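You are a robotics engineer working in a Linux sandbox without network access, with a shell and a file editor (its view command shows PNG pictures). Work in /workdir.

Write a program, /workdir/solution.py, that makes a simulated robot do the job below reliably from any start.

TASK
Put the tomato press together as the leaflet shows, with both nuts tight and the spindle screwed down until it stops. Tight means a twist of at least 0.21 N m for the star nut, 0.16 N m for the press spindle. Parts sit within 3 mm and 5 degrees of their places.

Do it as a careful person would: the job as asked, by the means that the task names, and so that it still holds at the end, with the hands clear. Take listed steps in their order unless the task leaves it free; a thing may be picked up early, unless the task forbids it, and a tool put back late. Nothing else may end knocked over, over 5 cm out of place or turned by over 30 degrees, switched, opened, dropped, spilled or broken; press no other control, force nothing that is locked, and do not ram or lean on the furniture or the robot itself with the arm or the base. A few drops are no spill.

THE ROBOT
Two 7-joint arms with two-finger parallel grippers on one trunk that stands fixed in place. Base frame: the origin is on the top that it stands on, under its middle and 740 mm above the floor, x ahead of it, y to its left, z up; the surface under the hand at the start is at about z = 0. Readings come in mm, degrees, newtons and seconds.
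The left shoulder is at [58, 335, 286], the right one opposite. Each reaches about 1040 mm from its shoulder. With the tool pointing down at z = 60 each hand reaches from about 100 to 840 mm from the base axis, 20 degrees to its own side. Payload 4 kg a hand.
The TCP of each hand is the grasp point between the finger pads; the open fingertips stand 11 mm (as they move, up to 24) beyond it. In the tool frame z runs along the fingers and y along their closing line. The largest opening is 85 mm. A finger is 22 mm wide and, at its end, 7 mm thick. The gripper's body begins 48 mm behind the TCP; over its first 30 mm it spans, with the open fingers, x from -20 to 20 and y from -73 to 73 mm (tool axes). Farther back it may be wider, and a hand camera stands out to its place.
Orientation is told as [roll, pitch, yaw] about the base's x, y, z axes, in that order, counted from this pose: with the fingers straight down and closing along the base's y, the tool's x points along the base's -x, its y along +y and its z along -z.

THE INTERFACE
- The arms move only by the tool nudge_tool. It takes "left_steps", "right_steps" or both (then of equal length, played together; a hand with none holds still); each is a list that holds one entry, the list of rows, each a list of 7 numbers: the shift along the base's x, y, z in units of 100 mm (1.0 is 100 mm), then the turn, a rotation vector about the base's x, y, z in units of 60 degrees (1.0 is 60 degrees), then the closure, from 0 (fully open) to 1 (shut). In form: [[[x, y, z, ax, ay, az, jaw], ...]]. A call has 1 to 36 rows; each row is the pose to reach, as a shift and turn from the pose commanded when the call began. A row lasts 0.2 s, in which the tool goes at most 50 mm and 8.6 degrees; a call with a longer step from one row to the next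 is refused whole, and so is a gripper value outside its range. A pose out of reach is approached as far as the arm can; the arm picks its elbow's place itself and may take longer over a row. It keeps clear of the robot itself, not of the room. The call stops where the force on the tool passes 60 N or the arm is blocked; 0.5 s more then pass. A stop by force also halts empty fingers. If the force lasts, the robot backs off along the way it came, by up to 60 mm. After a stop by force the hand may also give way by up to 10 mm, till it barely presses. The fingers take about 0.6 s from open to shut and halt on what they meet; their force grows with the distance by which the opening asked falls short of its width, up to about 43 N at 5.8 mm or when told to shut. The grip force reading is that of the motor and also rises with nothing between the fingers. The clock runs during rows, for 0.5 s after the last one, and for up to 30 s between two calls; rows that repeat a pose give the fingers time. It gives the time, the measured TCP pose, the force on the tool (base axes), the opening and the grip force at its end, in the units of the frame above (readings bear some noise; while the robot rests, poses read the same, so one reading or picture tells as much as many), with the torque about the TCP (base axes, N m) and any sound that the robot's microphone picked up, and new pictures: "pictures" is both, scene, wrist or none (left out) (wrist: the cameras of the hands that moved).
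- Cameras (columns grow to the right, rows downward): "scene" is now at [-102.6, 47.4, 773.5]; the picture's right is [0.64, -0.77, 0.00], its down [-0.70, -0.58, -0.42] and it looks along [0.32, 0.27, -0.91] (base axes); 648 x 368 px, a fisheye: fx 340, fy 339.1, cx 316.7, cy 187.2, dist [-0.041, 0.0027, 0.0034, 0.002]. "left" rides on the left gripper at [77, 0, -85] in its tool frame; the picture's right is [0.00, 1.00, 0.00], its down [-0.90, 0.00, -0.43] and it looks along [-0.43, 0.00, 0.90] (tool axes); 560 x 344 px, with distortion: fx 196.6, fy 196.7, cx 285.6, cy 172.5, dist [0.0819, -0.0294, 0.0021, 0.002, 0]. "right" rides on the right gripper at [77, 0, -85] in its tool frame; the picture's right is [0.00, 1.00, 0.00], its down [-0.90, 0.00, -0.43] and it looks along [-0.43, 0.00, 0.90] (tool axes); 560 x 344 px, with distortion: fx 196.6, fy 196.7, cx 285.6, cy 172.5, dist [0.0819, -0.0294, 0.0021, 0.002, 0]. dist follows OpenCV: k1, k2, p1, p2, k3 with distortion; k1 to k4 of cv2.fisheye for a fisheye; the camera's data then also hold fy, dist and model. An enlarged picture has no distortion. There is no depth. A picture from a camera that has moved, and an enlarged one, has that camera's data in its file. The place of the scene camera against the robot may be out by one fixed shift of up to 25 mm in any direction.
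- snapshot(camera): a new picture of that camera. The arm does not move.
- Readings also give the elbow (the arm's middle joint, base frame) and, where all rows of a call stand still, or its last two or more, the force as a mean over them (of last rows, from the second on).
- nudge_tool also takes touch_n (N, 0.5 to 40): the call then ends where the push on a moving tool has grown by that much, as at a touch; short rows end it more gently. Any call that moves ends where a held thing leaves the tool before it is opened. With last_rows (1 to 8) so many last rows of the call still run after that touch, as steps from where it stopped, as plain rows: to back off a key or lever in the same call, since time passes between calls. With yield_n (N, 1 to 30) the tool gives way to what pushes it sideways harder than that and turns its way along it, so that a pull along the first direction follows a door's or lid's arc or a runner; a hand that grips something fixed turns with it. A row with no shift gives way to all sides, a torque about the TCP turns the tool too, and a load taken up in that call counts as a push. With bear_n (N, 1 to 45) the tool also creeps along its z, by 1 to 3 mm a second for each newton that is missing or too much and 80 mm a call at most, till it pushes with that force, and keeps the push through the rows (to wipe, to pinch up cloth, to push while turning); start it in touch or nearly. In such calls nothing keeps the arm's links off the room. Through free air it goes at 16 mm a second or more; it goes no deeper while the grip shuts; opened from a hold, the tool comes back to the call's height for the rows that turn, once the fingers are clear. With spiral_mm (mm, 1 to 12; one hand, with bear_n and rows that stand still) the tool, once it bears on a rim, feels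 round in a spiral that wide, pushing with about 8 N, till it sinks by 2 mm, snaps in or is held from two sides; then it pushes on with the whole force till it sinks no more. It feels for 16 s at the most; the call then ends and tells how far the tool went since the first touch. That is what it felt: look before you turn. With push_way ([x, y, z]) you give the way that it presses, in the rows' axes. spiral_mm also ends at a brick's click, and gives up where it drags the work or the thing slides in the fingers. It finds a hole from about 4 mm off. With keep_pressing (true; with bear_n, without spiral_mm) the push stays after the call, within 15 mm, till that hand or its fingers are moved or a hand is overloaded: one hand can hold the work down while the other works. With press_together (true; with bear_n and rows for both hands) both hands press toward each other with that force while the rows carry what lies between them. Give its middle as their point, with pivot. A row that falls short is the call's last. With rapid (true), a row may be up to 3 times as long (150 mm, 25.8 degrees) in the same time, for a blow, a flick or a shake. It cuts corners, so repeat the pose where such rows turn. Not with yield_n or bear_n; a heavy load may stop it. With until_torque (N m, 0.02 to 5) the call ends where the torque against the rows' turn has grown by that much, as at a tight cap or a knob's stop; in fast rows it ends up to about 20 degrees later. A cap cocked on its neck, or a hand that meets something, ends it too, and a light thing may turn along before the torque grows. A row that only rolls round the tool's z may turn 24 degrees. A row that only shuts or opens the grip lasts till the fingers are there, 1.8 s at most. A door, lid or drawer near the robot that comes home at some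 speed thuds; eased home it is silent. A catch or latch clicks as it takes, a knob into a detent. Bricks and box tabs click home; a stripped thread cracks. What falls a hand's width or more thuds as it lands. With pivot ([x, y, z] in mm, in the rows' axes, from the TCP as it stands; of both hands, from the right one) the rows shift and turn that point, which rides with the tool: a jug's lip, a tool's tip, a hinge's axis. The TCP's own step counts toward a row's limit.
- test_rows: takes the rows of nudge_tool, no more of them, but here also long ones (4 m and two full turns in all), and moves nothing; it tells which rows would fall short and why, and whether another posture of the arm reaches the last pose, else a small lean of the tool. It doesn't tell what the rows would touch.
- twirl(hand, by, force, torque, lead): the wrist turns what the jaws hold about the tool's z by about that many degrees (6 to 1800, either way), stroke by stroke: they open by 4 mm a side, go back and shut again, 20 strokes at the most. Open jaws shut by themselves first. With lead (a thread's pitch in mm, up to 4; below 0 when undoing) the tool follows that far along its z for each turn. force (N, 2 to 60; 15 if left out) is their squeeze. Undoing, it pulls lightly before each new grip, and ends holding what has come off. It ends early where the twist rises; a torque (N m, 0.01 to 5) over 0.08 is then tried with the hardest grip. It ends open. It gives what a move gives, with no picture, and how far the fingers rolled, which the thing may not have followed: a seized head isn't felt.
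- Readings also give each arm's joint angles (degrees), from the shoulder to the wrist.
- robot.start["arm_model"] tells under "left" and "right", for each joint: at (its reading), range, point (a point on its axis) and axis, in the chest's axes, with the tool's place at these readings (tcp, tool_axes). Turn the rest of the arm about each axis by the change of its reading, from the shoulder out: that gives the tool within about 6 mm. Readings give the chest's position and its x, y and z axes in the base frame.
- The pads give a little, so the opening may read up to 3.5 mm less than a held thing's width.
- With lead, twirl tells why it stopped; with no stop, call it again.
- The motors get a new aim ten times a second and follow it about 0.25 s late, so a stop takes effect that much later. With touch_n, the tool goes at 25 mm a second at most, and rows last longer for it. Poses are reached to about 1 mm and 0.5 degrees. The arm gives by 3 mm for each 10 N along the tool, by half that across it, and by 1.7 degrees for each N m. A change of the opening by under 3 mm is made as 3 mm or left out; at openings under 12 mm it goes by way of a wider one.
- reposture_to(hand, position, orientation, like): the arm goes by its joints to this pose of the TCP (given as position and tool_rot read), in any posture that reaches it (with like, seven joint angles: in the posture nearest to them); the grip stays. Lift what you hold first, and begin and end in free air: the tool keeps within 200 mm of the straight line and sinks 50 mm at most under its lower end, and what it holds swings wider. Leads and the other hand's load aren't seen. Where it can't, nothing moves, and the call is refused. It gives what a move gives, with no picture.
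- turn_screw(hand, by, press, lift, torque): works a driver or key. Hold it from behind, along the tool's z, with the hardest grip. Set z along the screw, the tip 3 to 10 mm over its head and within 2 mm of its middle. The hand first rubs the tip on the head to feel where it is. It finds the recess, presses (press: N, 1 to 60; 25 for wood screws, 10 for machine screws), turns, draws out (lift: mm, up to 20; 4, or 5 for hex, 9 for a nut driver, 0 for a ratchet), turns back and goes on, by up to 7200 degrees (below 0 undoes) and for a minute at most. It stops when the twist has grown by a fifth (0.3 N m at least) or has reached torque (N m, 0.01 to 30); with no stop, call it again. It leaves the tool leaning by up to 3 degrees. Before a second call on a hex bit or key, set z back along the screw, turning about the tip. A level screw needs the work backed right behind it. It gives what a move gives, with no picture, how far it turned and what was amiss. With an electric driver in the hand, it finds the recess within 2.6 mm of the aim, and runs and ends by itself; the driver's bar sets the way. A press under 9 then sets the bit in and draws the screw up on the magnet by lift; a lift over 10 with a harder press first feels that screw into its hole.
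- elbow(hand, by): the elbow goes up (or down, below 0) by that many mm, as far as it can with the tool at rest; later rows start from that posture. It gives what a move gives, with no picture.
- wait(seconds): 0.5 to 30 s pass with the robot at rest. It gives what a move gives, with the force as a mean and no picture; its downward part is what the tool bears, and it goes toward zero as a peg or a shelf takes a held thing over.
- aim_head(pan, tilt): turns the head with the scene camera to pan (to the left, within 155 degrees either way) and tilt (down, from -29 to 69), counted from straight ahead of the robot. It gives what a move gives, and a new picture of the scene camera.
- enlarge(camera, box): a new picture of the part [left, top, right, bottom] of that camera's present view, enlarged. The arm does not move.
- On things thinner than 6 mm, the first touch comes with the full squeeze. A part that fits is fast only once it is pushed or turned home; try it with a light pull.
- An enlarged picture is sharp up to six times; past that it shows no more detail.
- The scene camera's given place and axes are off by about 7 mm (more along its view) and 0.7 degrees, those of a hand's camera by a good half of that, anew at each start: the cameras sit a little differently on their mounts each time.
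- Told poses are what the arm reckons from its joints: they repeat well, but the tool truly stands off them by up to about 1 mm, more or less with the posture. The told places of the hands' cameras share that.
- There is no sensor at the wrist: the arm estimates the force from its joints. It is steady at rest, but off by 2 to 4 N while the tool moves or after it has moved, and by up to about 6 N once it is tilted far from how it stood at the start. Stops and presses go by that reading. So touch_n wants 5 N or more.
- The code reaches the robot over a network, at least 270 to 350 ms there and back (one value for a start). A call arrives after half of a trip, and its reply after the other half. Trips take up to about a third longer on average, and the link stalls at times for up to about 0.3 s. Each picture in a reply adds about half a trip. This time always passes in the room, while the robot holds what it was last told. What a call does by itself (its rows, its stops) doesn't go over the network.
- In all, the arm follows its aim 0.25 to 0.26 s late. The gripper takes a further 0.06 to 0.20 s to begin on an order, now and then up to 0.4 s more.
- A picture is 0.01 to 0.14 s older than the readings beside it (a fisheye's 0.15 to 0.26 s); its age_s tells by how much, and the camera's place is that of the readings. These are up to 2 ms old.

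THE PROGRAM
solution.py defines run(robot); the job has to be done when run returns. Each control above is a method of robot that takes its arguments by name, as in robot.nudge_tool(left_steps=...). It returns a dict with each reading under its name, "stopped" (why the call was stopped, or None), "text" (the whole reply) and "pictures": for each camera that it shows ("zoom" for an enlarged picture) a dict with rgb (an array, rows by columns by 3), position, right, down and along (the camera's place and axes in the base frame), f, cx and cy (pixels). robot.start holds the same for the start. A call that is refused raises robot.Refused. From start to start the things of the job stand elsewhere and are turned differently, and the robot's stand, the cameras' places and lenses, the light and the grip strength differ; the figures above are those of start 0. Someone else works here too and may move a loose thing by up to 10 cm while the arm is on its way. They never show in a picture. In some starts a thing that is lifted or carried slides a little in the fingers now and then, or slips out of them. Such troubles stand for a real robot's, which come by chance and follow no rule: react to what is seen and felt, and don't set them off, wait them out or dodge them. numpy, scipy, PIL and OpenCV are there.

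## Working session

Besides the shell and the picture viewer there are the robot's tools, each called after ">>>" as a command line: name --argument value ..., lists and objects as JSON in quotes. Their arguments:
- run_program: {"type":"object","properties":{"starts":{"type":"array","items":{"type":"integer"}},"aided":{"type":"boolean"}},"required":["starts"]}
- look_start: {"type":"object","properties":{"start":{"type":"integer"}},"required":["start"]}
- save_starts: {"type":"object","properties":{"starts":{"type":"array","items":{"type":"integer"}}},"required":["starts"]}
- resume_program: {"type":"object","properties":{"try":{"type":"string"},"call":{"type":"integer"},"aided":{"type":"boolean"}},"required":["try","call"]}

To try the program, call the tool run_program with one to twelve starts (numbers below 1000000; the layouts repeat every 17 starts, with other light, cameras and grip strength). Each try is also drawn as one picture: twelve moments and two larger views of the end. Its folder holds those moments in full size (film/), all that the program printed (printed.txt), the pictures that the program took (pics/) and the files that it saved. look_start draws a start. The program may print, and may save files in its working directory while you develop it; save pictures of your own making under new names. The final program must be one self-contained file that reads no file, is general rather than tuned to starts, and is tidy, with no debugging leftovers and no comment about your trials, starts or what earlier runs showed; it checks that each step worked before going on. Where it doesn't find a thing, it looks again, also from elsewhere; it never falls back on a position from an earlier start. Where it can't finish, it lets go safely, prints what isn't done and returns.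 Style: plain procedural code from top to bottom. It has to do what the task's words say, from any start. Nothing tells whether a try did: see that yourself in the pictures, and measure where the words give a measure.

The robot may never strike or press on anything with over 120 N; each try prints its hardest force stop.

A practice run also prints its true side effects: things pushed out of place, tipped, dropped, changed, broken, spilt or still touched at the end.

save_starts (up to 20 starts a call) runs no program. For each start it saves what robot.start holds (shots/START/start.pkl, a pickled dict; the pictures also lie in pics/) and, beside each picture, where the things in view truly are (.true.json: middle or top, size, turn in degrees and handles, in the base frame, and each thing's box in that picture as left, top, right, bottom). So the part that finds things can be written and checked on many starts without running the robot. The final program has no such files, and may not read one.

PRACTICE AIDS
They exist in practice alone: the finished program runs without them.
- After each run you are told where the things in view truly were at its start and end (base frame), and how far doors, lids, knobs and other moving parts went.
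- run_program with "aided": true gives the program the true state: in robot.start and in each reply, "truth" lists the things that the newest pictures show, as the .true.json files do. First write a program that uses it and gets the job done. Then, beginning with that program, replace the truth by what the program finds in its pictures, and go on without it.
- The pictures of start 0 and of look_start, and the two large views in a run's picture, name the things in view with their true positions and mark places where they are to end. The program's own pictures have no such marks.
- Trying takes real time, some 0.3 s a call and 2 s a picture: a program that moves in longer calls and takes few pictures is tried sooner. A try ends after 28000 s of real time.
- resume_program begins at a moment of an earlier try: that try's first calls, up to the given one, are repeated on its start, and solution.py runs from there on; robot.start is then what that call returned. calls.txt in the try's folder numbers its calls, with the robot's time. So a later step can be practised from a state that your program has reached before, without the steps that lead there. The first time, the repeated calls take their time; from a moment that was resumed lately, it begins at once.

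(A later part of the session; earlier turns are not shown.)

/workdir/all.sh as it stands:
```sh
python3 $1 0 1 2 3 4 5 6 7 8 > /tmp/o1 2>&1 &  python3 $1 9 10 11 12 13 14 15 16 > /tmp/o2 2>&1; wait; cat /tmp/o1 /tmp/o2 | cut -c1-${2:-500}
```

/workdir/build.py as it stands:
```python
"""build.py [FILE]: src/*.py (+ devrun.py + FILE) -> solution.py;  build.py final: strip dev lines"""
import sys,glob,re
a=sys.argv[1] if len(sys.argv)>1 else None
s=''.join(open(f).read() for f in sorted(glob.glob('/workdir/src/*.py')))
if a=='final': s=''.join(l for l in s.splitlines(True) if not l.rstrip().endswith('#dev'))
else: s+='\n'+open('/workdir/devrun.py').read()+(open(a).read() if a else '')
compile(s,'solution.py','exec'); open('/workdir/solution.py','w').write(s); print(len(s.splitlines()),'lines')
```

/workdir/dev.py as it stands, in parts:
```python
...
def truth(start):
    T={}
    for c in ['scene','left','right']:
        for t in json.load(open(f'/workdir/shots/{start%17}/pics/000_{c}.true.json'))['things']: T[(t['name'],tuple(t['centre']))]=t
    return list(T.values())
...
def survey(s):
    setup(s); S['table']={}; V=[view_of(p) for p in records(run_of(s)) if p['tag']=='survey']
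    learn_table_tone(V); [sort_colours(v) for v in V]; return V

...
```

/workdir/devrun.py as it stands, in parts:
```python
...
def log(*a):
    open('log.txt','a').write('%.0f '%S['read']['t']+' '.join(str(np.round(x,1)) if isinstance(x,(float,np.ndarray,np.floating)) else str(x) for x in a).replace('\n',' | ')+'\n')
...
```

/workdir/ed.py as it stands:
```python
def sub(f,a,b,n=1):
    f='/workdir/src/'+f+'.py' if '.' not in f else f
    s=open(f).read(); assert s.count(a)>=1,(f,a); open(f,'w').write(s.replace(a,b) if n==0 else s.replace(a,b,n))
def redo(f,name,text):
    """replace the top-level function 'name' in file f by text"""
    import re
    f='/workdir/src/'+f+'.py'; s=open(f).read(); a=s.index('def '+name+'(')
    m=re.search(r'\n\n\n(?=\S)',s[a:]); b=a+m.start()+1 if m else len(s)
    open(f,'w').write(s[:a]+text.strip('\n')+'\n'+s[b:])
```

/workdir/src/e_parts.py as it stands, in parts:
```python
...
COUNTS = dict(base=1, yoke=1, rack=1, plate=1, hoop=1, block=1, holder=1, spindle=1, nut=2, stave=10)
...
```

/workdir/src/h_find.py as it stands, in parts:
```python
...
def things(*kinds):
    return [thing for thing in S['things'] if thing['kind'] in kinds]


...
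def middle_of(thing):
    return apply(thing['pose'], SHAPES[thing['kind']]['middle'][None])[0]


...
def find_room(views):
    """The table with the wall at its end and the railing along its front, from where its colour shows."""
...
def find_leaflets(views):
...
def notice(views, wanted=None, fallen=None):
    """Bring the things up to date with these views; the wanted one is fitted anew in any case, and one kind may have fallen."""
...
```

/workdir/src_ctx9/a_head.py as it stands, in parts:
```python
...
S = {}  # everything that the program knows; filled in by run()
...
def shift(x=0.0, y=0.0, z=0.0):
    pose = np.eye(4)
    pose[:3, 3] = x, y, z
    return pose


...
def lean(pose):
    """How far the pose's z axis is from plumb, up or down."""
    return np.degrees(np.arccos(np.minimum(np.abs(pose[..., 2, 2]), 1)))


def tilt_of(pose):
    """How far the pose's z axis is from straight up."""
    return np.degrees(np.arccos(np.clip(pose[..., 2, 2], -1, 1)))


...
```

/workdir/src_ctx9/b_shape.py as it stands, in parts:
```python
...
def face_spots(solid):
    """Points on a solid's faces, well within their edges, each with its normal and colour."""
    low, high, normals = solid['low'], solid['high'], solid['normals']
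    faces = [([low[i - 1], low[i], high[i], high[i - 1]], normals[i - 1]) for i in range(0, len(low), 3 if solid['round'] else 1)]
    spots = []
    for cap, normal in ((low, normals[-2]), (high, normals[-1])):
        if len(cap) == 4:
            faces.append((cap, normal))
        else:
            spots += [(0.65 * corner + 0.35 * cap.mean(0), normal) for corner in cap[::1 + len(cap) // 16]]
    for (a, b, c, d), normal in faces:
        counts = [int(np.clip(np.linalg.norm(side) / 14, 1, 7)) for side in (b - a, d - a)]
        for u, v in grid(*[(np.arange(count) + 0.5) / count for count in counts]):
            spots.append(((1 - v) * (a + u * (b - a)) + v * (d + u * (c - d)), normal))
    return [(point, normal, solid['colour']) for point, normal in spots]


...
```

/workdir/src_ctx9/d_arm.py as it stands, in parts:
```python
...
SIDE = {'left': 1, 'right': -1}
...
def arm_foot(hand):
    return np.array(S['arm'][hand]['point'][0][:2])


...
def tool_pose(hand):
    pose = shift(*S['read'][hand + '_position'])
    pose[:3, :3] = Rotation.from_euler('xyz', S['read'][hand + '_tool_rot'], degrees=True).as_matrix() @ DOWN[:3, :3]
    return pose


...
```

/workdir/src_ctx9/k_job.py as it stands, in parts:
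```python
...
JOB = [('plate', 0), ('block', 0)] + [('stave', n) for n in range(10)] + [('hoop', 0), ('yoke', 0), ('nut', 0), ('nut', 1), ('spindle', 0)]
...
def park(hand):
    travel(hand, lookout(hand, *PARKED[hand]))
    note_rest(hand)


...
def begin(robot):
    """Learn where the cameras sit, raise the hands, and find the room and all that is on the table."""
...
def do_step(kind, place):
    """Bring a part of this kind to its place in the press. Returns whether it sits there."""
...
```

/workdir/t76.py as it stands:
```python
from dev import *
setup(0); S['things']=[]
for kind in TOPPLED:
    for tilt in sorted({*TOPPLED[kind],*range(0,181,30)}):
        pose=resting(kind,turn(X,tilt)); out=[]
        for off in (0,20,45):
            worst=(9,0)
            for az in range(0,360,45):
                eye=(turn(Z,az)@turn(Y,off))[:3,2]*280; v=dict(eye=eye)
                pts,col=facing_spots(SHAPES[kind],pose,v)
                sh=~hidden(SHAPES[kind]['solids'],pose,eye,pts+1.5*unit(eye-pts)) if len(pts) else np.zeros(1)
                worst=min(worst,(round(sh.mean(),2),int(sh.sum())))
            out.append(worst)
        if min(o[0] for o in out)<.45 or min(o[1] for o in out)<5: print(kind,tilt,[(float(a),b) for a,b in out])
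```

```bash
cd /workdir; cat > /tmp/e.py <<'E'
from ed import *
sub('b_shape',"""    faces = [([low[i - 1], low[i], high[i], high[i - 1]], normals[i - 1]) for i in range(0, len(low), 3 if solid['round'] else 1)]""",
"""    faces = [([low[i - 1], low[i], high[i], high[i - 1]], normals[:-2][i - 1]) for i in range(0, len(low), 3 if solid['round'] else 1)]""")
E
PYTHONPATH=/workdir python3 /tmp/e.py; sed -n 80,140p dev.py; cat > t78.py <<'E'
from dev import *
import dev
dev.log=lambda *a:None; dev.check=lambda t:''
NAMES={'basket stave':'stave','basket hoop':'hoop','press base':'base','press yoke':'yoke','pressing plate':'plate','star nut':'nut','thrust block':'block'}
for s in map(int,sys.argv[1:]):
    V=survey(s); t0=time.time()
    S.update(seated=[],spout=np.zeros(3),held=dict(left=None,right=None))
    S['things']=[dict(kind='trunk', pose=np.eye(4))] + [dict(kind='column', arm=hand, pose=shift(*arm_foot(hand))) for hand in SIDE]
    S['things'].append(find_room(V)); S['things']+=find_leaflets(V); notice(V)
    miss={k:COUNTS[k]-len(things(k)) for k in COUNTS if len(things(k))<COUNTS[k]}; bad=[]
    for th in things('stave','hoop','yoke','plate','block'):
        e=min([np.linalg.norm(np.array(t['centre'])-middle_of(th)) for t in truth(s) if NAMES.get(t['name'])==th['kind']],default=0)
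        if e>9: bad.append((th['kind'],round(e)))
    print(s,'miss',miss,'bad',bad,'cpu',round(time.time()-t0,1))
E
python3 t76.py; sh all.sh t78.py; echo; SRC=src_ctx9 sh all.sh t78.py
```

```text
    return make_shape([cuboid(-1,1,-1,1,-200,-199,'dark','')],L,1.5)
def records(run):
    out=[]
    for name in sorted(glob.glob(f'/workdir/runs/{run}/views*.pkl')):
        f=open(name,'rb')
        while True:
            try: out.append(pickle.load(f))
            except EOFError: break
    return out
def setup(start):
    joint_table.cache_clear()
    d=pickle.load(open(f'/workdir/shots/{start%17}/start.pkl','rb'))
    S.update(read=dict(d),arm=d['arm_model'],chest=np.array(d['chest position']),things=[],held=dict(left=None,right=None),jaw=dict(left=0.,right=0.),told={},camera={})
def view_of(p,hand=True):
    S.setdefault('camera',{})[p['hand']]=p['camera']
    v=make_view(p['hand'],p['tool'],dict(p,rgb=cv2.imdecode(p['rgb'],1)),p['gap'] if hand else None); v['told']=camera_pose(p); return v
def truth(start):
    T={}
    for c in ['scene','left','right']:
        for t in json.load(open(f'/workdir/shots/{start%17}/pics/000_{c}.true.json'))['things']: T[(t['name'],tuple(t['centre']))]=t
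    return list(T.values())
def log(*a): print(*a)
def run_of(s): return f'009_start{s}' if s<9 else f'010_start{s}'
PAL=np.zeros((256,3),'u1'); PAL[[1,2,4,8,16,32,64]]=[(90,90,90),(0,220,255),(0,90,150),(0,0,255),(160,0,0),(255,255,255),(0,120,0)]
def survey(s):
    setup(s); S['table']={}; V=[view_of(p) for p in records(run_of(s)) if p['tag']=='survey']
    learn_table_tone(V); [sort_colours(v) for v in V]; return V

NAMES={'basket stave':'stave','basket hoop':'hoop','press base':'base','press yoke':'yoke','pressing plate':'plate','star nut':'nut','thrust block':'block'}
def true_of(p,thing):
    c=[t for t in p['truth'] if NAMES.get(t['name'])==thing['kind']]
    if not c: return ''
    t=min(c,key=lambda t:np.linalg.norm(np.array(t['centre'])-middle_of(thing)))
    return 'TRUE-est %s yaw %s tilt %s z %s'%(np.round(np.array(t['centre'])-middle_of(thing),1),t['yaw'],t['tilt'],t['foot_top_z'])
stave 0 [(1.0, 3), (1.0, 9), (1.0, 9)]
stave 30 [(1.0, 15), (1.0, 3), (1.0, 9)]
stave 60 [(1.0, 15), (1.0, 12), (1.0, 3)]
stave 120 [(1.0, 15), (1.0, 12), (1.0, 3)]
stave 150 [(1.0, 15), (1.0, 3), (1.0, 9)]
stave 180 [(1.0, 3), (1.0, 9), (1.0, 9)]
hoop 30 [(1.0, 20), (1.0, 20), (0.0, 0)]
hoop 60 [(1.0, 20), (0.0, 0), (0.0, 0)]
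hoop 90 [(0.0, 0), (0.0, 0), (0.0, 0)]
hoop 120 [(0.0, 0), (0.0, 0), (0.0, 0)]
hoop 150 [(0.0, 0), (0.0, 0), (0.0, 0)]
hoop 180 [(0.0, 0), (0.0, 0), (0.0, 0)]
nut 54 [(1.0, 15), (1.0, 15), (1.0, 4)]
0 miss {'yoke': 1} bad [] cpu 12.3
1 miss {} bad [('stave', 12)] cpu 14.2
2 miss {} bad [] cpu 12.7
3 miss {} bad [('stave', 29)] cpu 14.9
4 miss {} bad [('stave', 13)] cpu 13.9
5 miss {} bad [] cpu 13.3
6 miss {} bad [] cpu 13.0
7 miss {} bad [] cpu 13.0
8 miss {'stave': 1} bad [] cpu 13.0
9 miss {} bad [('stave', 13), ('stave', 17)] cpu 13.3
10 miss {} bad [('stave', 15)] cpu 12.7
11 miss {} bad [] cpu 13.3
12 miss {'nut': 1} bad [('stave', 11)] cpu 12.6
13 miss {} bad [] cpu 12.8
14 miss {'nut': 1} bad [] cpu 14.9
15 miss {'holder': 1} bad [] cpu 16.4
16 miss {} bad [] cpu 16.2

0 miss {'yoke': 1} bad [] cpu 11.8
1 miss {} bad [] cpu 13.9
2 miss {} bad [] cpu 13.5
3 miss {} bad [] cpu 14.3
4 miss {'stave': 1} bad [('stave', 13)] cpu 13.5
5 miss {} bad [] cpu 13.1
6 miss {} bad [] cpu 12.6
7 miss {} bad [] cpu 12.2
8 miss {'stave': 1} bad [('stave', 15)] cpu 11.6
9 miss {} bad [('stave', 12)] cpu 13.2
10 miss {} bad [] cpu 12.7
11 miss {} bad [] cpu 13.8
12 miss {'nut': 1} bad [('stave', 11)] cpu 12.3
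13 miss {} bad [('stave', 11)] cpu 12.9
14 miss {'nut': 1} bad [] cpu 14.0
15 miss {'holder': 1} bad [] cpu 15.3
16 miss {} bad [] cpu 15.1
```

```bash
cd /workdir; cat > /tmp/t.py <<'E'
from dev import *
import dev
dev.log=lambda *a:None; dev.check=lambda t:''
s=int(sys.argv[1]); V=survey(s)
S.update(seated=[],spout=np.zeros(3),held=dict(left=None,right=None))
S['things']=[dict(kind='trunk', pose=np.eye(4))] + [dict(kind='column', arm=hand, pose=shift(*arm_foot(hand))) for hand in SIDE]
S['things'].append(find_room(V)); S['things']+=find_leaflets(V); notice(V)
for th in things('stave'):
    t=min([t for t in truth(s) if t['name']=='basket stave'],key=lambda t:np.linalg.norm(np.array(t['centre'])-middle_of(th)))
    e=np.array(t['centre'])-middle_of(th)
    if np.linalg.norm(e)>6: print(middle_of(th),e,t['tilt'],round(tilt_of(th['pose'])),th['support'],th['blur'])
E
for s in 3 9 10 1; do PYTHONPATH=. python3 /tmp/t.py $s; done
```

```text
Traceback (most recent call last):
  File "/tmp/t.py", line 1, in <module>
    from dev import *
  File "/workdir/dev.py", line 2, in <module>
    for _f in sorted(glob.glob('/workdir/'+os.environ.get('SRC','src')+'/[a-y]_*.py')): exec(compile(open(_f).read(),_f,'exec'))
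                                                                                        ~~~~^^^^^^^^^^^^^^^^^^^^^^^^^^^^^^^^^^^^
  File "/workdir/src/a_head.py", line 7, in <module>
    import cv2
ModuleNotFoundError: No module named 'cv2'
Traceback (most recent call last):
  File "/tmp/t.py", line 1, in <module>
    from dev import *
  File "/workdir/dev.py", line 2, in <module>
    for _f in sorted(glob.glob('/workdir/'+os.environ.get('SRC','src')+'/[a-y]_*.py')): exec(compile(open(_f).read(),_f,'exec'))
                                                                                        ~~~~^^^^^^^^^^^^^^^^^^^^^^^^^^^^^^^^^^^^
  File "/workdir/src/a_head.py", line 7, in <module>
    import cv2
ModuleNotFoundError: No module named 'cv2'
Traceback (most recent call last):
  File "/tmp/t.py", line 1, in <module>
    from dev import *
  File "/workdir/dev.py", line 2, in <module>
    for _f in sorted(glob.glob('/workdir/'+os.environ.get('SRC','src')+'/[a-y]_*.py')): exec(compile(open(_f).read(),_f,'exec'))
                                                                                        ~~~~^^^^^^^^^^^^^^^^^^^^^^^^^^^^^^^^^^^^
  File "/workdir/src/a_head.py", line 7, in <module>
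    import cv2
ModuleNotFoundError: No module named 'cv2'
Traceback (most recent call last):
  File "/tmp/t.py", line 1, in <module>
    from dev import *
  File "/workdir/dev.py", line 2, in <module>
    for _f in sorted(glob.glob('/workdir/'+os.environ.get('SRC','src')+'/[a-y]_*.py')): exec(compile(open(_f).read(),_f,'exec'))
                                                                                        ~~~~^^^^^^^^^^^^^^^^^^^^^^^^^^^^^^^^^^^^
  File "/workdir/src/a_head.py", line 7, in <module>
    import cv2
ModuleNotFoundError: No module named 'cv2'
```

```bash
cd /workdir; cp /tmp/t.py tt.py; for s in 3 9 10 1; do python3 tt.py $s; done
```

```text
[586.41 196.57   5.  ] [-6.41  2.43 -0.  ] 90 90 0.8052631578947368 2.731772104620023
[518.98 375.44   5.  ] [-5.98 11.56 26.  ] 90 90 0.8909090909090909 3.055715570165167
[714.12 645.41   5.  ] [-5.12 -3.41 -0.  ] 90 90 0.8823529411764706 2.825839408052012
[808.23 575.55   5.  ] [-8.23 -1.55 -0.  ] 90 90 0.8394495412844036 2.8650194101691002
[ 39.89 787.38   5.  ] [6.11 1.62 0.  ] 90 90 0.7696078431372549 3.0957634500280062
[103.91 912.62  19.75] [ 3.09  8.38 -8.75] 90 93 0.7897727272727273 2.981681922127196
[ 196.65 1117.83   17.07] [  1.35  12.17 -12.07] 90 86 0.8119266055045872 3.143397458075843
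[  3.29 836.82  16.39] [ -4.29   8.18 -11.39] 90 93 0.6274509803921569 3.01517645311672
[ 57.79 765.51  50.  ] [ 6.21 -2.51  0.  ] 0 0 0.7688442211055276 3.110308687446793
[723.17 389.5    5.  ] [-7.17  0.5   9.  ] 80 90 0.553921568627451 2.63761846835277
```

```bash
cd /workdir; cat > x6.py <<'E'
class Late(BaseException): pass
_command=command
LIMIT=3300
RNG=np.random.default_rng(int(time.time()*1000)%2**31)
DROPS={}
SLIP={}
def slip_now(hand):
    log('  TEST DROP',S['held'][hand]['kind'],tool_pose(hand)[:3,3],'lean',lean(tool_pose(hand)))
    SLIP.clear()
    _command('nudge_tool',**{hand+'_steps':[[[0,0,0,0,0,0,1.0]]*2]})
    return 'stopped in test'
def command(name,**k):
    if S['read']['t']>LIMIT: raise Late()
    hand=SLIP.get('hand')
    if hand and S['held'][hand]:
        wide=float(np.clip(1-(S['held'][hand]['width']+12)/85,0,1))
        if name=='reposture_to':
            _command('nudge_tool',**{hand+'_steps':[[[0,0,0,0,0,0,wide]]*3]})
            return slip_now(hand)
        if name=='nudge_tool' and hand+'_steps' in k:
            rows=k[hand+'_steps'][0]
            if SLIP['rows']<len(rows) or 'touch_n' in k:
                n=0 if 'touch_n' in k else SLIP['rows']
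                rows=[list(r) for r in (rows+rows[-1:]*3)[:min(n+3,36)]] if 'touch_n' not in k else [[0]*7 for _ in range(3)]
                for r in rows[n:]: r[6]=wide
                _command('nudge_tool',**{hand+'_steps':[rows]})
                return slip_now(hand)
            SLIP['rows']-=len(rows)
    return _command(name,**k)
_pick=pick
def pick(plan):
    kind=plan['thing']['kind']; SLIP.clear()
    if DROPS.get(kind,0)>0 and RNG.random()<0.75:
        SLIP.update(hand=plan['hand'],rows=int(RNG.integers(2,19)))
    return _pick(plan)
_lose=lose
def lose(hand,thing):
    DROPS[thing['kind']]=DROPS.get(thing['kind'],0)-1
    _lose(hand,thing)
def run(robot):
    import traceback
    try:
        begin(robot)
        for kind,place in JOB:
            if kind=='stave' and place not in (0,3,5,8): continue
            DROPS[kind]=dict(stave=1,nut=2).get(kind,3)
            log('STEP',kind,place,'cpu',round(time.process_time()))
            try: ok=do_step(kind,place)
            except Exception: log(traceback.format_exc()); ok=False
            if not ok:
                print('FAIL',kind,place); log('FAIL',kind,place)
                if S['held']['left'] or S['held']['right']: break
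        park(S['active'])
    except Late: print('late')
E
python3 build.py x6.py; cp -r src src_ctx10; df -h /workdir | tail -1; free -m | head -2
```

```text
2447 lines
/dev/vda        252G  2.8G   79G   4% /
               total        used        free      shared  buff/cache   available
Mem:            3984         360        3425          13         427        3624
```

>>> run_program --starts '[100,101,102,103,104,105,106,107,108]' --aided true

```text
start 100: the program ran to its end; ended at 2633 s after 1062 calls; force stops 0; side effects: press spindle on the floor; picture: runs/022_start100/film.png
truly, at the start (base frame, mm): press base middle [322.0, 300.0, 56.0], turned -135.0 degrees; basket stave middle [724.0, 640.0, 5.0], turned -121.0 degrees; basket stave middle [552.0, 375.0, 5.0], turned -83.0 degrees; basket stave middle [524.0, 289.0, 5.0], turned 153.0 degrees; basket stave middle [349.0, 551.0, 5.0], turned -95.0 degrees; basket stave middle [227.0, 514.0, 5.0], turned 50.0 degrees; basket stave middle [458.0, 694.0, 5.0], turned -49.0 degrees; basket stave middle [538.0, 425.0, 5.0], turned -71.0 degrees; basket stave middle [582.0, 716.0, 5.0], turned -113.0 degrees; basket stave middle [447.0, 601.0, 5.0], turned -53.0 degrees; basket stave middle [403.0, 149.0, 5.0], turned -40.0 degrees; pressing plate middle [-65.0, 180.0, 34.0], turned -148.0 degrees; thrust block middle [43.0, -104.0, 23.0], turned -104.0 degrees; basket hoop middle [113.0, 139.0, 8.0], turned -136.0 degrees; press yoke middle [722.0, 436.0, 32.0], turned 115.0 degrees; star nut middle [77.0, -45.0, 11.0], turned -92.0 degrees
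truly, at the end (base frame, mm): press base middle [322.0, 300.0, 56.0], turned -135.0 degrees; basket stave middle [724.0, 640.0, 5.0], turned -121.0 degrees; basket stave middle [552.0, 375.0, 5.0], turned -83.0 degrees; basket stave middle [269.0, 302.0, 68.0], turned 81.0 degrees; basket stave middle [390.0, 283.0, 68.0], turned -99.0 degrees; basket stave middle [302.0, 238.0, 68.0], turned 153.0 degrees; basket stave middle [458.0, 694.0, 5.0], turned -49.0 degrees; basket stave middle [550.0, 423.0, 5.0], turned -66.0 degrees; basket stave middle [582.0, 716.0, 5.0], turned -113.0 degrees; basket stave middle [447.0, 601.0, 5.0], turned -53.0 degrees; basket stave middle [357.0, 347.0, 68.0], turned -27.0 degrees; pressing plate middle [-63.0, 179.0, 34.0], turned -136.0 degrees; thrust block middle [334.0, 283.0, 41.0], turned 46.0 degrees; basket hoop middle [330.0, 293.0, 112.0], turned -110.0 degrees; press yoke middle [434.0, 307.0, 34.0], turned 74.0 degrees; star nut middle [247.0, 33.0, 13.0], turned -146.0 degrees
FAIL plate 0
FAIL block 0
FAIL yoke 0
FAIL nut 1
FAIL spindle 0

start 101: the program ran to its end; ended at 2188 s after 841 calls; force stops 0; side effects: press spindle was dropped, not set down; press hoop was dropped, not set down; press plate was dropped, not set down; press bow was dropped, not set down; picture: runs/022_start101/film.png
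truly, at the start (base frame, mm): press base middle [393.0, 300.0, 56.0], turned -135.0 degrees; basket stave middle [566.0, 438.0, 50.0], turned 113.0 degrees; basket stave middle [653.0, 726.0, 5.0], turned 29.0 degrees; basket stave middle [536.0, 672.0, 5.0], turned -41.0 degrees; basket stave middle [473.0, 579.0, 50.0], turned 59.0 degrees; basket stave middle [518.0, 205.0, 5.0], turned -104.0 degrees; basket stave middle [651.0, 347.0, 10.0], turned -155.0 degrees; basket stave middle [701.0, 404.0, 5.0], turned -103.0 degrees; basket stave middle [317.0, 499.0, 5.0], turned -92.0 degrees; basket stave middle [607.0, 310.0, 5.0], turned -15.0 degrees; basket stave middle [421.0, 515.0, 5.0], turned 36.0 degrees; pressing plate middle [172.0, -151.0, 34.0], turned -175.0 degrees; thrust block middle [28.0, 242.0, 23.0], turned -5.0 degrees; basket hoop middle [188.0, 158.0, 8.0], turned -137.0 degrees; press yoke middle [654.0, 435.0, 32.0], turned -135.0 degrees; star nut middle [345.0, -71.0, 11.0], turned 107.0 degrees
truly, at the end (base frame, mm): press base middle [393.0, 300.0, 56.0], turned -135.0 degrees; basket stave middle [547.0, 389.0, 5.0], turned -136.0 degrees; basket stave middle [653.0, 726.0, 5.0], turned 29.0 degrees; basket stave middle [536.0, 672.0, 5.0], turned -41.0 degrees; basket stave middle [372.0, 238.0, 68.0], turned 153.0 degrees; basket stave middle [340.0, 302.0, 68.0], turned 81.0 degrees; basket stave middle [674.0, 347.0, 5.0], turned -155.0 degrees; basket stave middle [702.0, 406.0, 5.0], turned -105.0 degrees; basket stave middle [460.0, 283.0, 68.0], turned -99.0 degrees; basket stave middle [605.0, 311.0, 5.0], turned -18.0 degrees; basket stave middle [428.0, 347.0, 68.0], turned -27.0 degrees; pressing plate middle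 [401.0, 293.0, 52.0], turned -103.0 degrees; thrust block middle [401.0, 293.0, 98.0], turned -169.0 degrees; basket hoop middle [401.0, 292.0, 112.0], turned -84.0 degrees; press yoke middle [400.0, 294.0, 120.0], turned -135.0 degrees; star nut middle [305.0, 197.0, 111.0], turned -59.0 degrees
FAIL nut 1
FAIL spindle 0

start 102: the program ran to its end; ended at 2311 s after 838 calls; force stops 0; side effects: none; picture: runs/022_start102/film.png
truly, at the start (base frame, mm): press base middle [209.0, 643.0, 56.0], turned -95.0 degrees; basket stave middle [393.0, 845.0, 5.0], turned 146.0 degrees; basket stave middle [291.0, 1078.0, 5.0], turned 65.0 degrees; basket stave middle [384.0, 699.0, 50.0], turned 117.0 degrees; basket stave middle [35.0, 890.0, 5.0], turned -133.0 degrees; basket stave middle [10.0, 999.0, 5.0], turned 133.0 degrees; basket stave middle [352.0, 1081.0, 11.0], turned 0.0 degrees; basket stave middle [390.0, 1029.0, 5.0], turned 7.0 degrees; basket stave middle [315.0, 952.0, 10.0], turned -141.0 degrees; basket stave middle [434.0, 787.0, 5.0], turned 21.0 degrees; basket stave middle [357.0, 960.0, 5.0], turned -132.0 degrees; pressing plate middle [67.0, 215.0, 34.0], turned 88.0 degrees; thrust block middle [234.0, 164.0, 23.0], turned 86.0 degrees; basket hoop middle [230.0, 361.0, 8.0], turned -96.0 degrees; press yoke middle [197.0, 1166.0, 32.0], turned 6.0 degrees; star nut middle [368.0, 607.0, 11.0], turned 131.0 degrees
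truly, at the end (base frame, mm): press base middle [209.0, 643.0, 56.0], turned -95.0 degrees; basket stave middle [393.0, 845.0, 5.0], turned 146.0 degrees; basket stave middle [291.0, 1077.0, 5.0], turned 64.0 degrees; basket stave middle [233.0, 582.0, 68.0], turned -167.0 degrees; basket stave middle [272.0, 673.0, 68.0], turned 121.0 degrees; basket stave middle [10.0, 999.0, 5.0], turned 133.0 degrees; basket stave middle [206.0, 701.0, 68.0], turned 13.0 degrees; basket stave middle [391.0, 1027.0, 5.0], turned 7.0 degrees; basket stave middle [315.0, 952.0, 10.0], turned -141.0 degrees; basket stave middle [167.0, 611.0, 68.0], turned 120.0 degrees; basket stave middle [357.0, 960.0, 5.0], turned -132.0 degrees; pressing plate middle [219.0, 642.0, 52.0], turned -61.0 degrees; thrust block middle [451.0, 587.0, 20.0], turned -120.0 degrees; basket hoop middle [219.0, 642.0, 112.0], turned -118.0 degrees; press yoke middle [236.0, 1123.0, 15.0], turned -6.0 degrees; star nut middle [207.0, 507.0, 111.0], turned -71.0 degrees
FAIL block 0
FAIL yoke 0
FAIL nut 1
FAIL spindle 0

start 103: the program ran to its end; ended at 2673 s after 1027 calls; force stops 0; side effects: press spindle on the floor; press spindle was dropped, not set down; press bow was dropped, not set down; press plate was dropped, not set down; press block was dropped, not set down; picture: runs/022_start103/film.png
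truly, at the start (base frame, mm): press base middle [393.0, 300.0, 56.0], turned -135.0 degrees; basket stave middle [479.0, 619.0, 5.0], turned 123.0 degrees; basket stave middle [702.0, 701.0, 5.0], turned -124.0 degrees; basket stave middle [573.0, 428.0, 50.0], turned -70.0 degrees; basket stave middle [766.0, 370.0, 5.0], turned -11.0 degrees; basket stave middle [675.0, 524.0, 50.0], turned -98.0 degrees; basket stave middle [706.0, 415.0, 5.0], turned -94.0 degrees; basket stave middle [746.0, 450.0, 5.0], turned 89.0 degrees; basket stave middle [522.0, 233.0, 5.0], turned 127.0 degrees; basket stave middle [346.0, 504.0, 5.0], turned 23.0 degrees; basket stave middle [716.0, 390.0, 14.0], turned 168.0 degrees; pressing plate middle [-77.0, 125.0, 34.0], turned -62.0 degrees; thrust block middle [192.0, -138.0, 23.0], turned 167.0 degrees; basket hoop middle [187.0, 147.0, 8.0], turned -137.0 degrees; press yoke middle [654.0, 435.0, 32.0], turned -135.0 degrees; star nut middle [100.0, -8.0, 11.0], turned 48.0 degrees
truly, at the end (base frame, mm): press base middle [393.0, 300.0, 56.0], turned -135.0 degrees; basket stave middle [340.0, 303.0, 68.0], turned 81.0 degrees; basket stave middle [702.0, 701.0, 5.0], turned -124.0 degrees; basket stave middle [428.0, 346.0, 68.0], turned -27.0 degrees; basket stave middle [766.0, 370.0, 5.0], turned -11.0 degrees; basket stave middle [373.0, 238.0, 68.0], turned 153.0 degrees; basket stave middle [706.0, 415.0, 5.0], turned -94.0 degrees; basket stave middle [746.0, 450.0, 5.0], turned 89.0 degrees; basket stave middle [483.0, 224.0, 5.0], turned -35.0 degrees; basket stave middle [460.0, 283.0, 68.0], turned -99.0 degrees; basket stave middle [716.0, 390.0, 14.0], turned 168.0 degrees; pressing plate middle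 [400.0, 292.0, 52.0], turned 58.0 degrees; thrust block middle [400.0, 293.0, 98.0], turned 108.0 degrees; basket hoop middle [397.0, 292.0, 112.0], turned -136.0 degrees; press yoke middle [398.0, 457.0, 37.0], turned -159.0 degrees; star nut middle [496.0, 388.0, 111.0], turned 23.0 degrees
FAIL yoke 0
FAIL spindle 0

start 104: the program ran to its end; ended at 1986 s after 755 calls; force stops 0; side effects: none; picture: runs/022_start104/film.png
truly, at the start (base frame, mm): press base middle [322.0, 300.0, 56.0], turned -135.0 degrees; basket stave middle [614.0, 721.0, 5.0], turned -178.0 degrees; basket stave middle [304.0, 619.0, 5.0], turned -92.0 degrees; basket stave middle [370.0, 559.0, 5.0], turned -69.0 degrees; basket stave middle [340.0, 707.0, 50.0], turned -98.0 degrees; basket stave middle [720.0, 313.0, 5.0], turned -140.0 degrees; basket stave middle [685.0, 605.0, 5.0], turned -168.0 degrees; basket stave middle [501.0, 447.0, 21.0], turned -123.0 degrees; basket stave middle [598.0, 362.0, 5.0], turned 56.0 degrees; basket stave middle [437.0, 770.0, 5.0], turned 86.0 degrees; basket stave middle [774.0, 434.0, 5.0], turned 126.0 degrees; pressing plate middle [-133.0, 194.0, 34.0], turned 53.0 degrees; thrust block middle [48.0, -111.0, 23.0], turned -86.0 degrees; basket hoop middle [100.0, 167.0, 8.0], turned -144.0 degrees; press yoke middle [583.0, 435.0, 32.0], turned -135.0 degrees; star nut middle [480.0, 193.0, 11.0], turned -38.0 degrees
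truly, at the end (base frame, mm): press base middle [322.0, 300.0, 56.0], turned -135.0 degrees; basket stave middle [614.0, 721.0, 5.0], turned -178.0 degrees; basket stave middle [389.0, 283.0, 68.0], turned -99.0 degrees; basket stave middle [357.0, 347.0, 68.0], turned 153.0 degrees; basket stave middle [301.0, 238.0, 68.0], turned 153.0 degrees; basket stave middle [720.0, 313.0, 5.0], turned -140.0 degrees; basket stave middle [685.0, 605.0, 5.0], turned -168.0 degrees; basket stave middle [269.0, 302.0, 68.0], turned 81.0 degrees; basket stave middle [598.0, 362.0, 5.0], turned 56.0 degrees; basket stave middle [437.0, 770.0, 5.0], turned 86.0 degrees; basket stave middle [774.0, 434.0, 5.0], turned 126.0 degrees; pressing plate middle [330.0, 292.0, 52.0], turned -172.0 degrees; thrust block middle [-5.0, -122.0, 20.0], turned 42.0 degrees; basket hoop middle [329.0, 292.0, 112.0], turned -87.0 degrees; press yoke middle [330.0, 293.0, 120.0], turned 45.0 degrees; star nut middle [234.0, 197.0, 111.0], turned 128.0 degrees
FAIL block 0
FAIL nut 1

start 105: the program ran to its end; ended at 1476 s after 517 calls; force stops 0; side effects: none; picture: runs/022_start105/film.png
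truly, at the start (base frame, mm): press base middle [393.0, 229.0, 56.0], turned -135.0 degrees; basket stave middle [709.0, 642.0, 5.0], turned 32.0 degrees; basket stave middle [580.0, 199.0, 5.0], turned -57.0 degrees; basket stave middle [513.0, 387.0, 31.0], turned 149.0 degrees; basket stave middle [417.0, 697.0, 5.0], turned -44.0 degrees; basket stave middle [566.0, 610.0, 5.0], turned 111.0 degrees; basket stave middle [726.0, 264.0, 5.0], turned -152.0 degrees; basket stave middle [352.0, 494.0, 5.0], turned 165.0 degrees; basket stave middle [414.0, 568.0, 50.0], turned 70.0 degrees; basket stave middle [604.0, 400.0, 5.0], turned -66.0 degrees; basket stave middle [800.0, 574.0, 5.0], turned 150.0 degrees; pressing plate middle [65.0, -150.0, 34.0], turned -37.0 degrees; thrust block middle [390.0, 30.0, 23.0], turned 33.0 degrees; basket hoop middle [186.0, 73.0, 8.0], turned -134.0 degrees; press yoke middle [654.0, 364.0, 32.0], turned -135.0 degrees; star nut middle [477.0, 104.0, 11.0], turned -161.0 degrees
truly, at the end (base frame, mm): press base middle [393.0, 229.0, 56.0], turned -135.0 degrees; basket stave middle [709.0, 642.0, 5.0], turned 32.0 degrees; basket stave middle [580.0, 199.0, 5.0], turned -57.0 degrees; basket stave middle [460.0, 213.0, 68.0], turned -99.0 degrees; basket stave middle [339.0, 232.0, 68.0], turned 81.0 degrees; basket stave middle [566.0, 610.0, 5.0], turned 111.0 degrees; basket stave middle [726.0, 264.0, 5.0], turned -152.0 degrees; basket stave middle [427.0, 277.0, 68.0], turned 153.0 degrees; basket stave middle [373.0, 168.0, 68.0], turned 153.0 degrees; basket stave middle [604.0, 400.0, 5.0], turned -66.0 degrees; basket stave middle [800.0, 574.0, 5.0], turned 150.0 degrees; pressing plate middle [400.0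, 222.0, 52.0], turned -7.0 degrees; thrust block middle [399.0, 221.0, 98.0], turned 64.0 degrees; basket hoop middle [401.0, 222.0, 112.0], turned -135.0 degrees; press yoke middle [400.0, 222.0, 120.0], turned -135.0 degrees; star nut middle [305.0, 127.0, 111.0], turned -118.0 degrees

start 106: the program ran to its end; ended at 2653 s after 1039 calls; force stops 0; side effects: press spindle on the floor; press spindle was dropped, not set down; press block was dropped, not set down; press hoop was dropped, not set down; press bow was dropped, not set down; press plate was dropped, not set down; picture: runs/022_start106/film.png
truly, at the start (base frame, mm): press base middle [252.0, 229.0, 56.0], turned -135.0 degrees; basket stave middle [225.0, 513.0, 50.0], turned 77.0 degrees; basket stave middle [342.0, 566.0, 5.0], turned 161.0 degrees; basket stave middle [234.0, 395.0, 5.0], turned -112.0 degrees; basket stave middle [419.0, 399.0, 30.0], turned -141.0 degrees; basket stave middle [318.0, 481.0, 5.0], turned 123.0 degrees; basket stave middle [50.0, 437.0, 5.0], turned 84.0 degrees; basket stave middle [604.0, 236.0, 5.0], turned -166.0 degrees; basket stave middle [532.0, 645.0, 5.0], turned 108.0 degrees; basket stave middle [571.0, 487.0, 5.0], turned 128.0 degrees; basket stave middle [430.0, 328.0, 5.0], turned 137.0 degrees; pressing plate middle [-125.0, -80.0, 34.0], turned 106.0 degrees; thrust block middle [49.0, -231.0, 23.0], turned -66.0 degrees; basket hoop middle [-96.0, 142.0, 8.0], turned -48.0 degrees; press yoke middle [544.0, 331.0, 32.0], turned -148.0 degrees; star nut middle [421.0, 136.0, 11.0], turned -122.0 degrees
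truly, at the end (base frame, mm): press base middle [252.0, 229.0, 56.0], turned -135.0 degrees; basket stave middle [198.0, 232.0, 68.0], turned -99.0 degrees; basket stave middle [319.0, 213.0, 68.0], turned -99.0 degrees; basket stave middle [286.0, 276.0, 68.0], turned 153.0 degrees; basket stave middle [428.0, 394.0, 29.0], turned -140.0 degrees; basket stave middle [670.0, 296.0, 5.0], turned 120.0 degrees; basket stave middle [231.0, 168.0, 68.0], turned 153.0 degrees; basket stave middle [604.0, 236.0, 5.0], turned -166.0 degrees; basket stave middle [532.0, 645.0, 5.0], turned 108.0 degrees; basket stave middle [571.0, 487.0, 5.0], turned 128.0 degrees; basket stave middle [430.0, 328.0, 5.0], turned 137.0 degrees; pressing plate middle [-101.0, -115.0, 34.0], turned 115.0 degrees; thrust block middle [260.0, 224.0, 41.0], turned 155.0 degrees; basket hoop middle [258.0, 223.0, 112.0], turned -173.0 degrees; press yoke middle [258.0, 222.0, 120.0], turned -135.0 degrees; star nut middle [163.0, 127.0, 111.0], turned 177.0 degrees
FAIL plate 0
FAIL spindle 0

start 107: the program ran to its end; ended at 1842 s after 643 calls; force stops 0; side effects: none; picture: runs/022_start107/film.png
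truly, at the start (base frame, mm): press base middle [266.0, 540.0, 56.0], turned -90.0 degrees; basket stave middle [300.0, 782.0, 5.0], turned -152.0 degrees; basket stave middle [349.0, 1041.0, 5.0], turned 174.0 degrees; basket stave middle [81.0, 638.0, 5.0], turned 91.0 degrees; basket stave middle [431.0, 761.0, 5.0], turned 90.0 degrees; basket stave middle [84.0, 496.0, 5.0], turned -124.0 degrees; basket stave middle [40.0, 806.0, 5.0], turned 5.0 degrees; basket stave middle [76.0, 978.0, 5.0], turned -150.0 degrees; basket stave middle [517.0, 853.0, 5.0], turned 43.0 degrees; basket stave middle [421.0, 609.0, 5.0], turned 152.0 degrees; basket stave middle [423.0, 504.0, 5.0], turned 6.0 degrees; pressing plate middle [169.0, 80.0, 34.0], turned -170.0 degrees; thrust block middle [519.0, 206.0, 23.0], turned -10.0 degrees; basket hoop middle [240.0, 280.0, 8.0], turned -90.0 degrees; press yoke middle [355.0, 820.0, 32.0], turned -90.0 degrees; star nut middle [360.0, 76.0, 11.0], turned 136.0 degrees
truly, at the end (base frame, mm): press base middle [266.0, 540.0, 56.0], turned -90.0 degrees; basket stave middle [300.0, 782.0, 5.0], turned -152.0 degrees; basket stave middle [349.0, 1041.0, 5.0], turned 174.0 degrees; basket stave middle [326.0, 576.0, 68.0], turned 126.0 degrees; basket stave middle [431.0, 761.0, 5.0], turned 90.0 degrees; basket stave middle [295.0, 482.0, 68.0], turned 18.0 degrees; basket stave middle [40.0, 806.0, 5.0], turned 5.0 degrees; basket stave middle [76.0, 978.0, 5.0], turned -150.0 degrees; basket stave middle [517.0, 853.0, 5.0], turned 43.0 degrees; basket stave middle [257.0, 598.0, 68.0], turned -162.0 degrees; basket stave middle [227.0, 504.0, 68.0], turned -54.0 degrees; pressing plate middle [276.0, 539.0,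 52.0], turned -60.0 degrees; thrust block middle [276.0, 540.0, 98.0], turned 50.0 degrees; basket hoop middle [277.0, 539.0, 112.0], turned -91.0 degrees; press yoke middle [277.0, 539.0, 120.0], turned -90.0 degrees; star nut middle [276.0, 405.0, 111.0], turned -93.0 degrees

start 108: the program ran to its end; ended at 2573 s after 1128 calls; force stops 0; side effects: press block was dropped, not set down; press bow was dropped, not set down; picture: runs/022_start108/film.png
truly, at the start (base frame, mm): press base middle [275.0, 492.0, 56.0], turned 178.0 degrees; basket stave middle [-4.0, 862.0, 5.0], turned -70.0 degrees; basket stave middle [120.0, 782.0, 5.0], turned -149.0 degrees; basket stave middle [36.0, 658.0, 5.0], turned 48.0 degrees; basket stave middle [130.0, 945.0, 5.0], turned 1.0 degrees; basket stave middle [103.0, 884.0, 10.0], turned 20.0 degrees; basket stave middle [491.0, 832.0, 5.0], turned 162.0 degrees; basket stave middle [266.0, 942.0, 5.0], turned 76.0 degrees; basket stave middle [242.0, 642.0, 5.0], turned 79.0 degrees; basket stave middle [427.0, 674.0, 5.0], turned 173.0 degrees; basket stave middle [32.0, 511.0, 5.0], turned 149.0 degrees; pressing plate middle [149.0, 13.0, 34.0], turned 141.0 degrees; thrust block middle [40.0, 201.0, 23.0], turned 168.0 degrees; basket hoop middle [286.0, 283.0, 8.0], turned -98.0 degrees; press yoke middle [355.0, 770.0, 32.0], turned -90.0 degrees; star nut middle [130.0, 271.0, 11.0], turned 109.0 degrees
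truly, at the end (base frame, mm): press base middle [308.0, 496.0, 56.0], turned 175.0 degrees; basket stave middle [-4.0, 862.0, 5.0], turned -70.0 degrees; basket stave middle [276.0, 539.0, 68.0], turned -149.0 degrees; basket stave middle [339.0, 434.0, 68.0], turned 31.0 degrees; basket stave middle [130.0, 945.0, 5.0], turned 1.0 degrees; basket stave middle [103.0, 884.0, 10.0], turned 20.0 degrees; basket stave middle [491.0, 832.0, 5.0], turned 162.0 degrees; basket stave middle [266.0, 942.0, 5.0], turned 76.0 degrees; basket stave middle [367.0, 500.0, 68.0], turned 103.0 degrees; basket stave middle [427.0, 674.0, 5.0], turned 173.0 degrees; basket stave middle [248.0, 472.0, 68.0], turned 103.0 degrees; pressing plate middle [409.0, 242.0, 26.0], turned -76.0 degrees; thrust block middle [413.0, 426.0, 20.0], turned -40.0 degrees; basket hoop middle [306.0, 487.0, 112.0], turned -29.0 degrees; press yoke middle [306.0, 486.0, 120.0], turned -5.0 degrees; star nut middle [443.0, -102.0, 11.0], turned -62.0 degrees
FAIL plate 0
FAIL block 0
FAIL nut 0
```

```bash
cd /workdir; cat rep.py; python3 rep.py 022 | cut -c1-900
```

```text
"""rep.py RUNPREFIX: one line per start with step times and events"""
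import sys,glob,re
for d in sorted(glob.glob('/workdir/runs/%s_start*'%sys.argv[1]),key=lambda d:int(d.split('start')[1])):
    out=[]; t0=0; ev=[]; name='begin'
    for l in open(d+'/log.txt'):
        w=l.split(); 
        if len(w)<2: continue
        t=float(w[0])
        if w[1]=='STEP': out.append('%s%.0f%s'%(name,t-t0,'('+''.join(ev)+')' if ''.join(ev) not in ('','P','PP') else '')); t0=t; ev=[]; name=w[2][:2]
        for k,c in dict(pick='P',drag='D',lost='L',spiral='s',REFUSED='R',FAIL='!FAIL',no='n',Traceback='!EXC',gone='g',SOUND='*').items():
            if w[1]==k: ev.append(c)
        if w[1]=='STOPPED' and w[2]!='twirl': ev.append('X')
        if w[1]=='pic' and w[3]=='search': ev.append('?')
    out.append('%s%.0f(%s)'%(name,t-t0,''.join(ev)))
    s=int(d.split('start')[1]); print(s,'L%d'%(s%17),' '.join(out))
100 L15 begin57 pl123(P*L?????P*L?????PXL!FAIL) bl273(PL?????????????????????????PL?????????????????????????PP*L!FAIL) st70 st111(PLPP) st144(PLgPgP) st70(PgP) ho106(PLgP*LP) yo282(P*L????????????????????!FAIL) nu369(P*LP*LP) nu483(PPPXL????????????????????g??????????????????????????????????????????????????????????????????????????????????????????????????????????????!FAIL) sp518(ggggPgP**L??????????????????????????????????????????????????????????????????????????????????????????!FAIL)
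101 L16 begin57 pl76(PLP*L) bl112(g?????PP) st78(P*LP) st129(P*LPP) st161(P*LPP) st130(PLPP) ho194(PLP*LPLPXLP) yo241(PLggP*LPLPgPP) nu315(P*LgPLP) nu295(????????????????????????????????????????g??????????g??????????????????????????????g!FAIL) sp377(P*Lggggg??????????ggg?????????????????????????P*LgP*L!FAIL)
102 L0 begin52 pl142(PLgPLPLP) bl260(PLPL????????????????????g??????????g!FAIL) st162(PLPP) st179(P*LgPPP) st137(P*LPP) st116(PLPP) ho56 yo557(PXL?????ggPL???????????????????????????????????????????????????????????????????????????ggg???????????????gg?????!FAIL) nu367(PLPLP) nu111(?????PLgPLg?????g!FAIL) sp168(P*LPLg??????????ggg??????????ggg!FAIL)
103 L1 begin56 pl145(P*L?????PL?????P) bl582(P*LP*LP*LgPPX*LPPPsssssgg?????g?????PPgP) st125(P*LPP) st88 st146(PP*LP) st161(PLgPPP) ho31 yo185(PLPL??????????gg?????gg!FAIL) nu351(PXLP*LPggP) nu427(P*LPLgPgPP) sp371(PLP*LPPPggPgP**Lggg?????gg?????g!FAIL)
104 L2 begin57 pl74 bl319(P*L??????????????????????????????g????????????????????????????????????????g????????????????????!FAIL) st63 st191(P*LP*gPP) st170(PP*LPP) st219(PPLPPgP) ho151(PLP*LP*LP) yo125(P*LPLP) nu290(P*LP) nu151(???????????????????????????????????gPg?????Pg!FAIL) sp171(P)
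105 L3 begin56 pl96 bl25 st105(P*LPP) st116(PLPP) st123(PLPP) st132(PLPP) ho28 yo28 nu238(gP) nu325(??????????PPLPLP) sp199(PP)
106 L4 begin42 pl204(P*L?????????????????????????gP*L?????????????????????????PL!FAIL) bl384(P*L????????????????????????????????????????g?????PP*LPLXPP) st289(P*LgPPPPPP) st136(PPLPP) st60 st103(PLPP) ho356(PL?????PPXLPLP) yo83(PXLP) nu303(P*LP*LP) nu338(P*LP*LPP) sp350(P*LP*L???????????????????????????????????????????????????????g!FAIL)
107 L5 begin52 pl154(P*LP*LPLXP) bl31 st144(PLPP) st104(PX*LPP) st203(P*LPPP) st166(PLPP) ho28 yo28 nu349(P*LggP*LPP) nu365(P*LP*LPPP) sp214(P*LP)
108 L6 begin59 pl540(PXLPLPL?????????????????????????????????????????????????????????????????g??????????g?????????????????????????????????????????????????????????????????????????????????????????????????????????!FAIL) bl366(P*LP*LP*L???????????????g???????????????g???????????????????????????????????g??????????g?????g??????????!FAIL) st128(P*LgPP) st109(P*LPP) st132(PLPP) st65 ho36 yo178(gP*LPLP*LP) nu10(!FAIL) nu609(PPLP*LgPPPPPPgPXLPPP) sp337(gPLP*LP*LPP)
```

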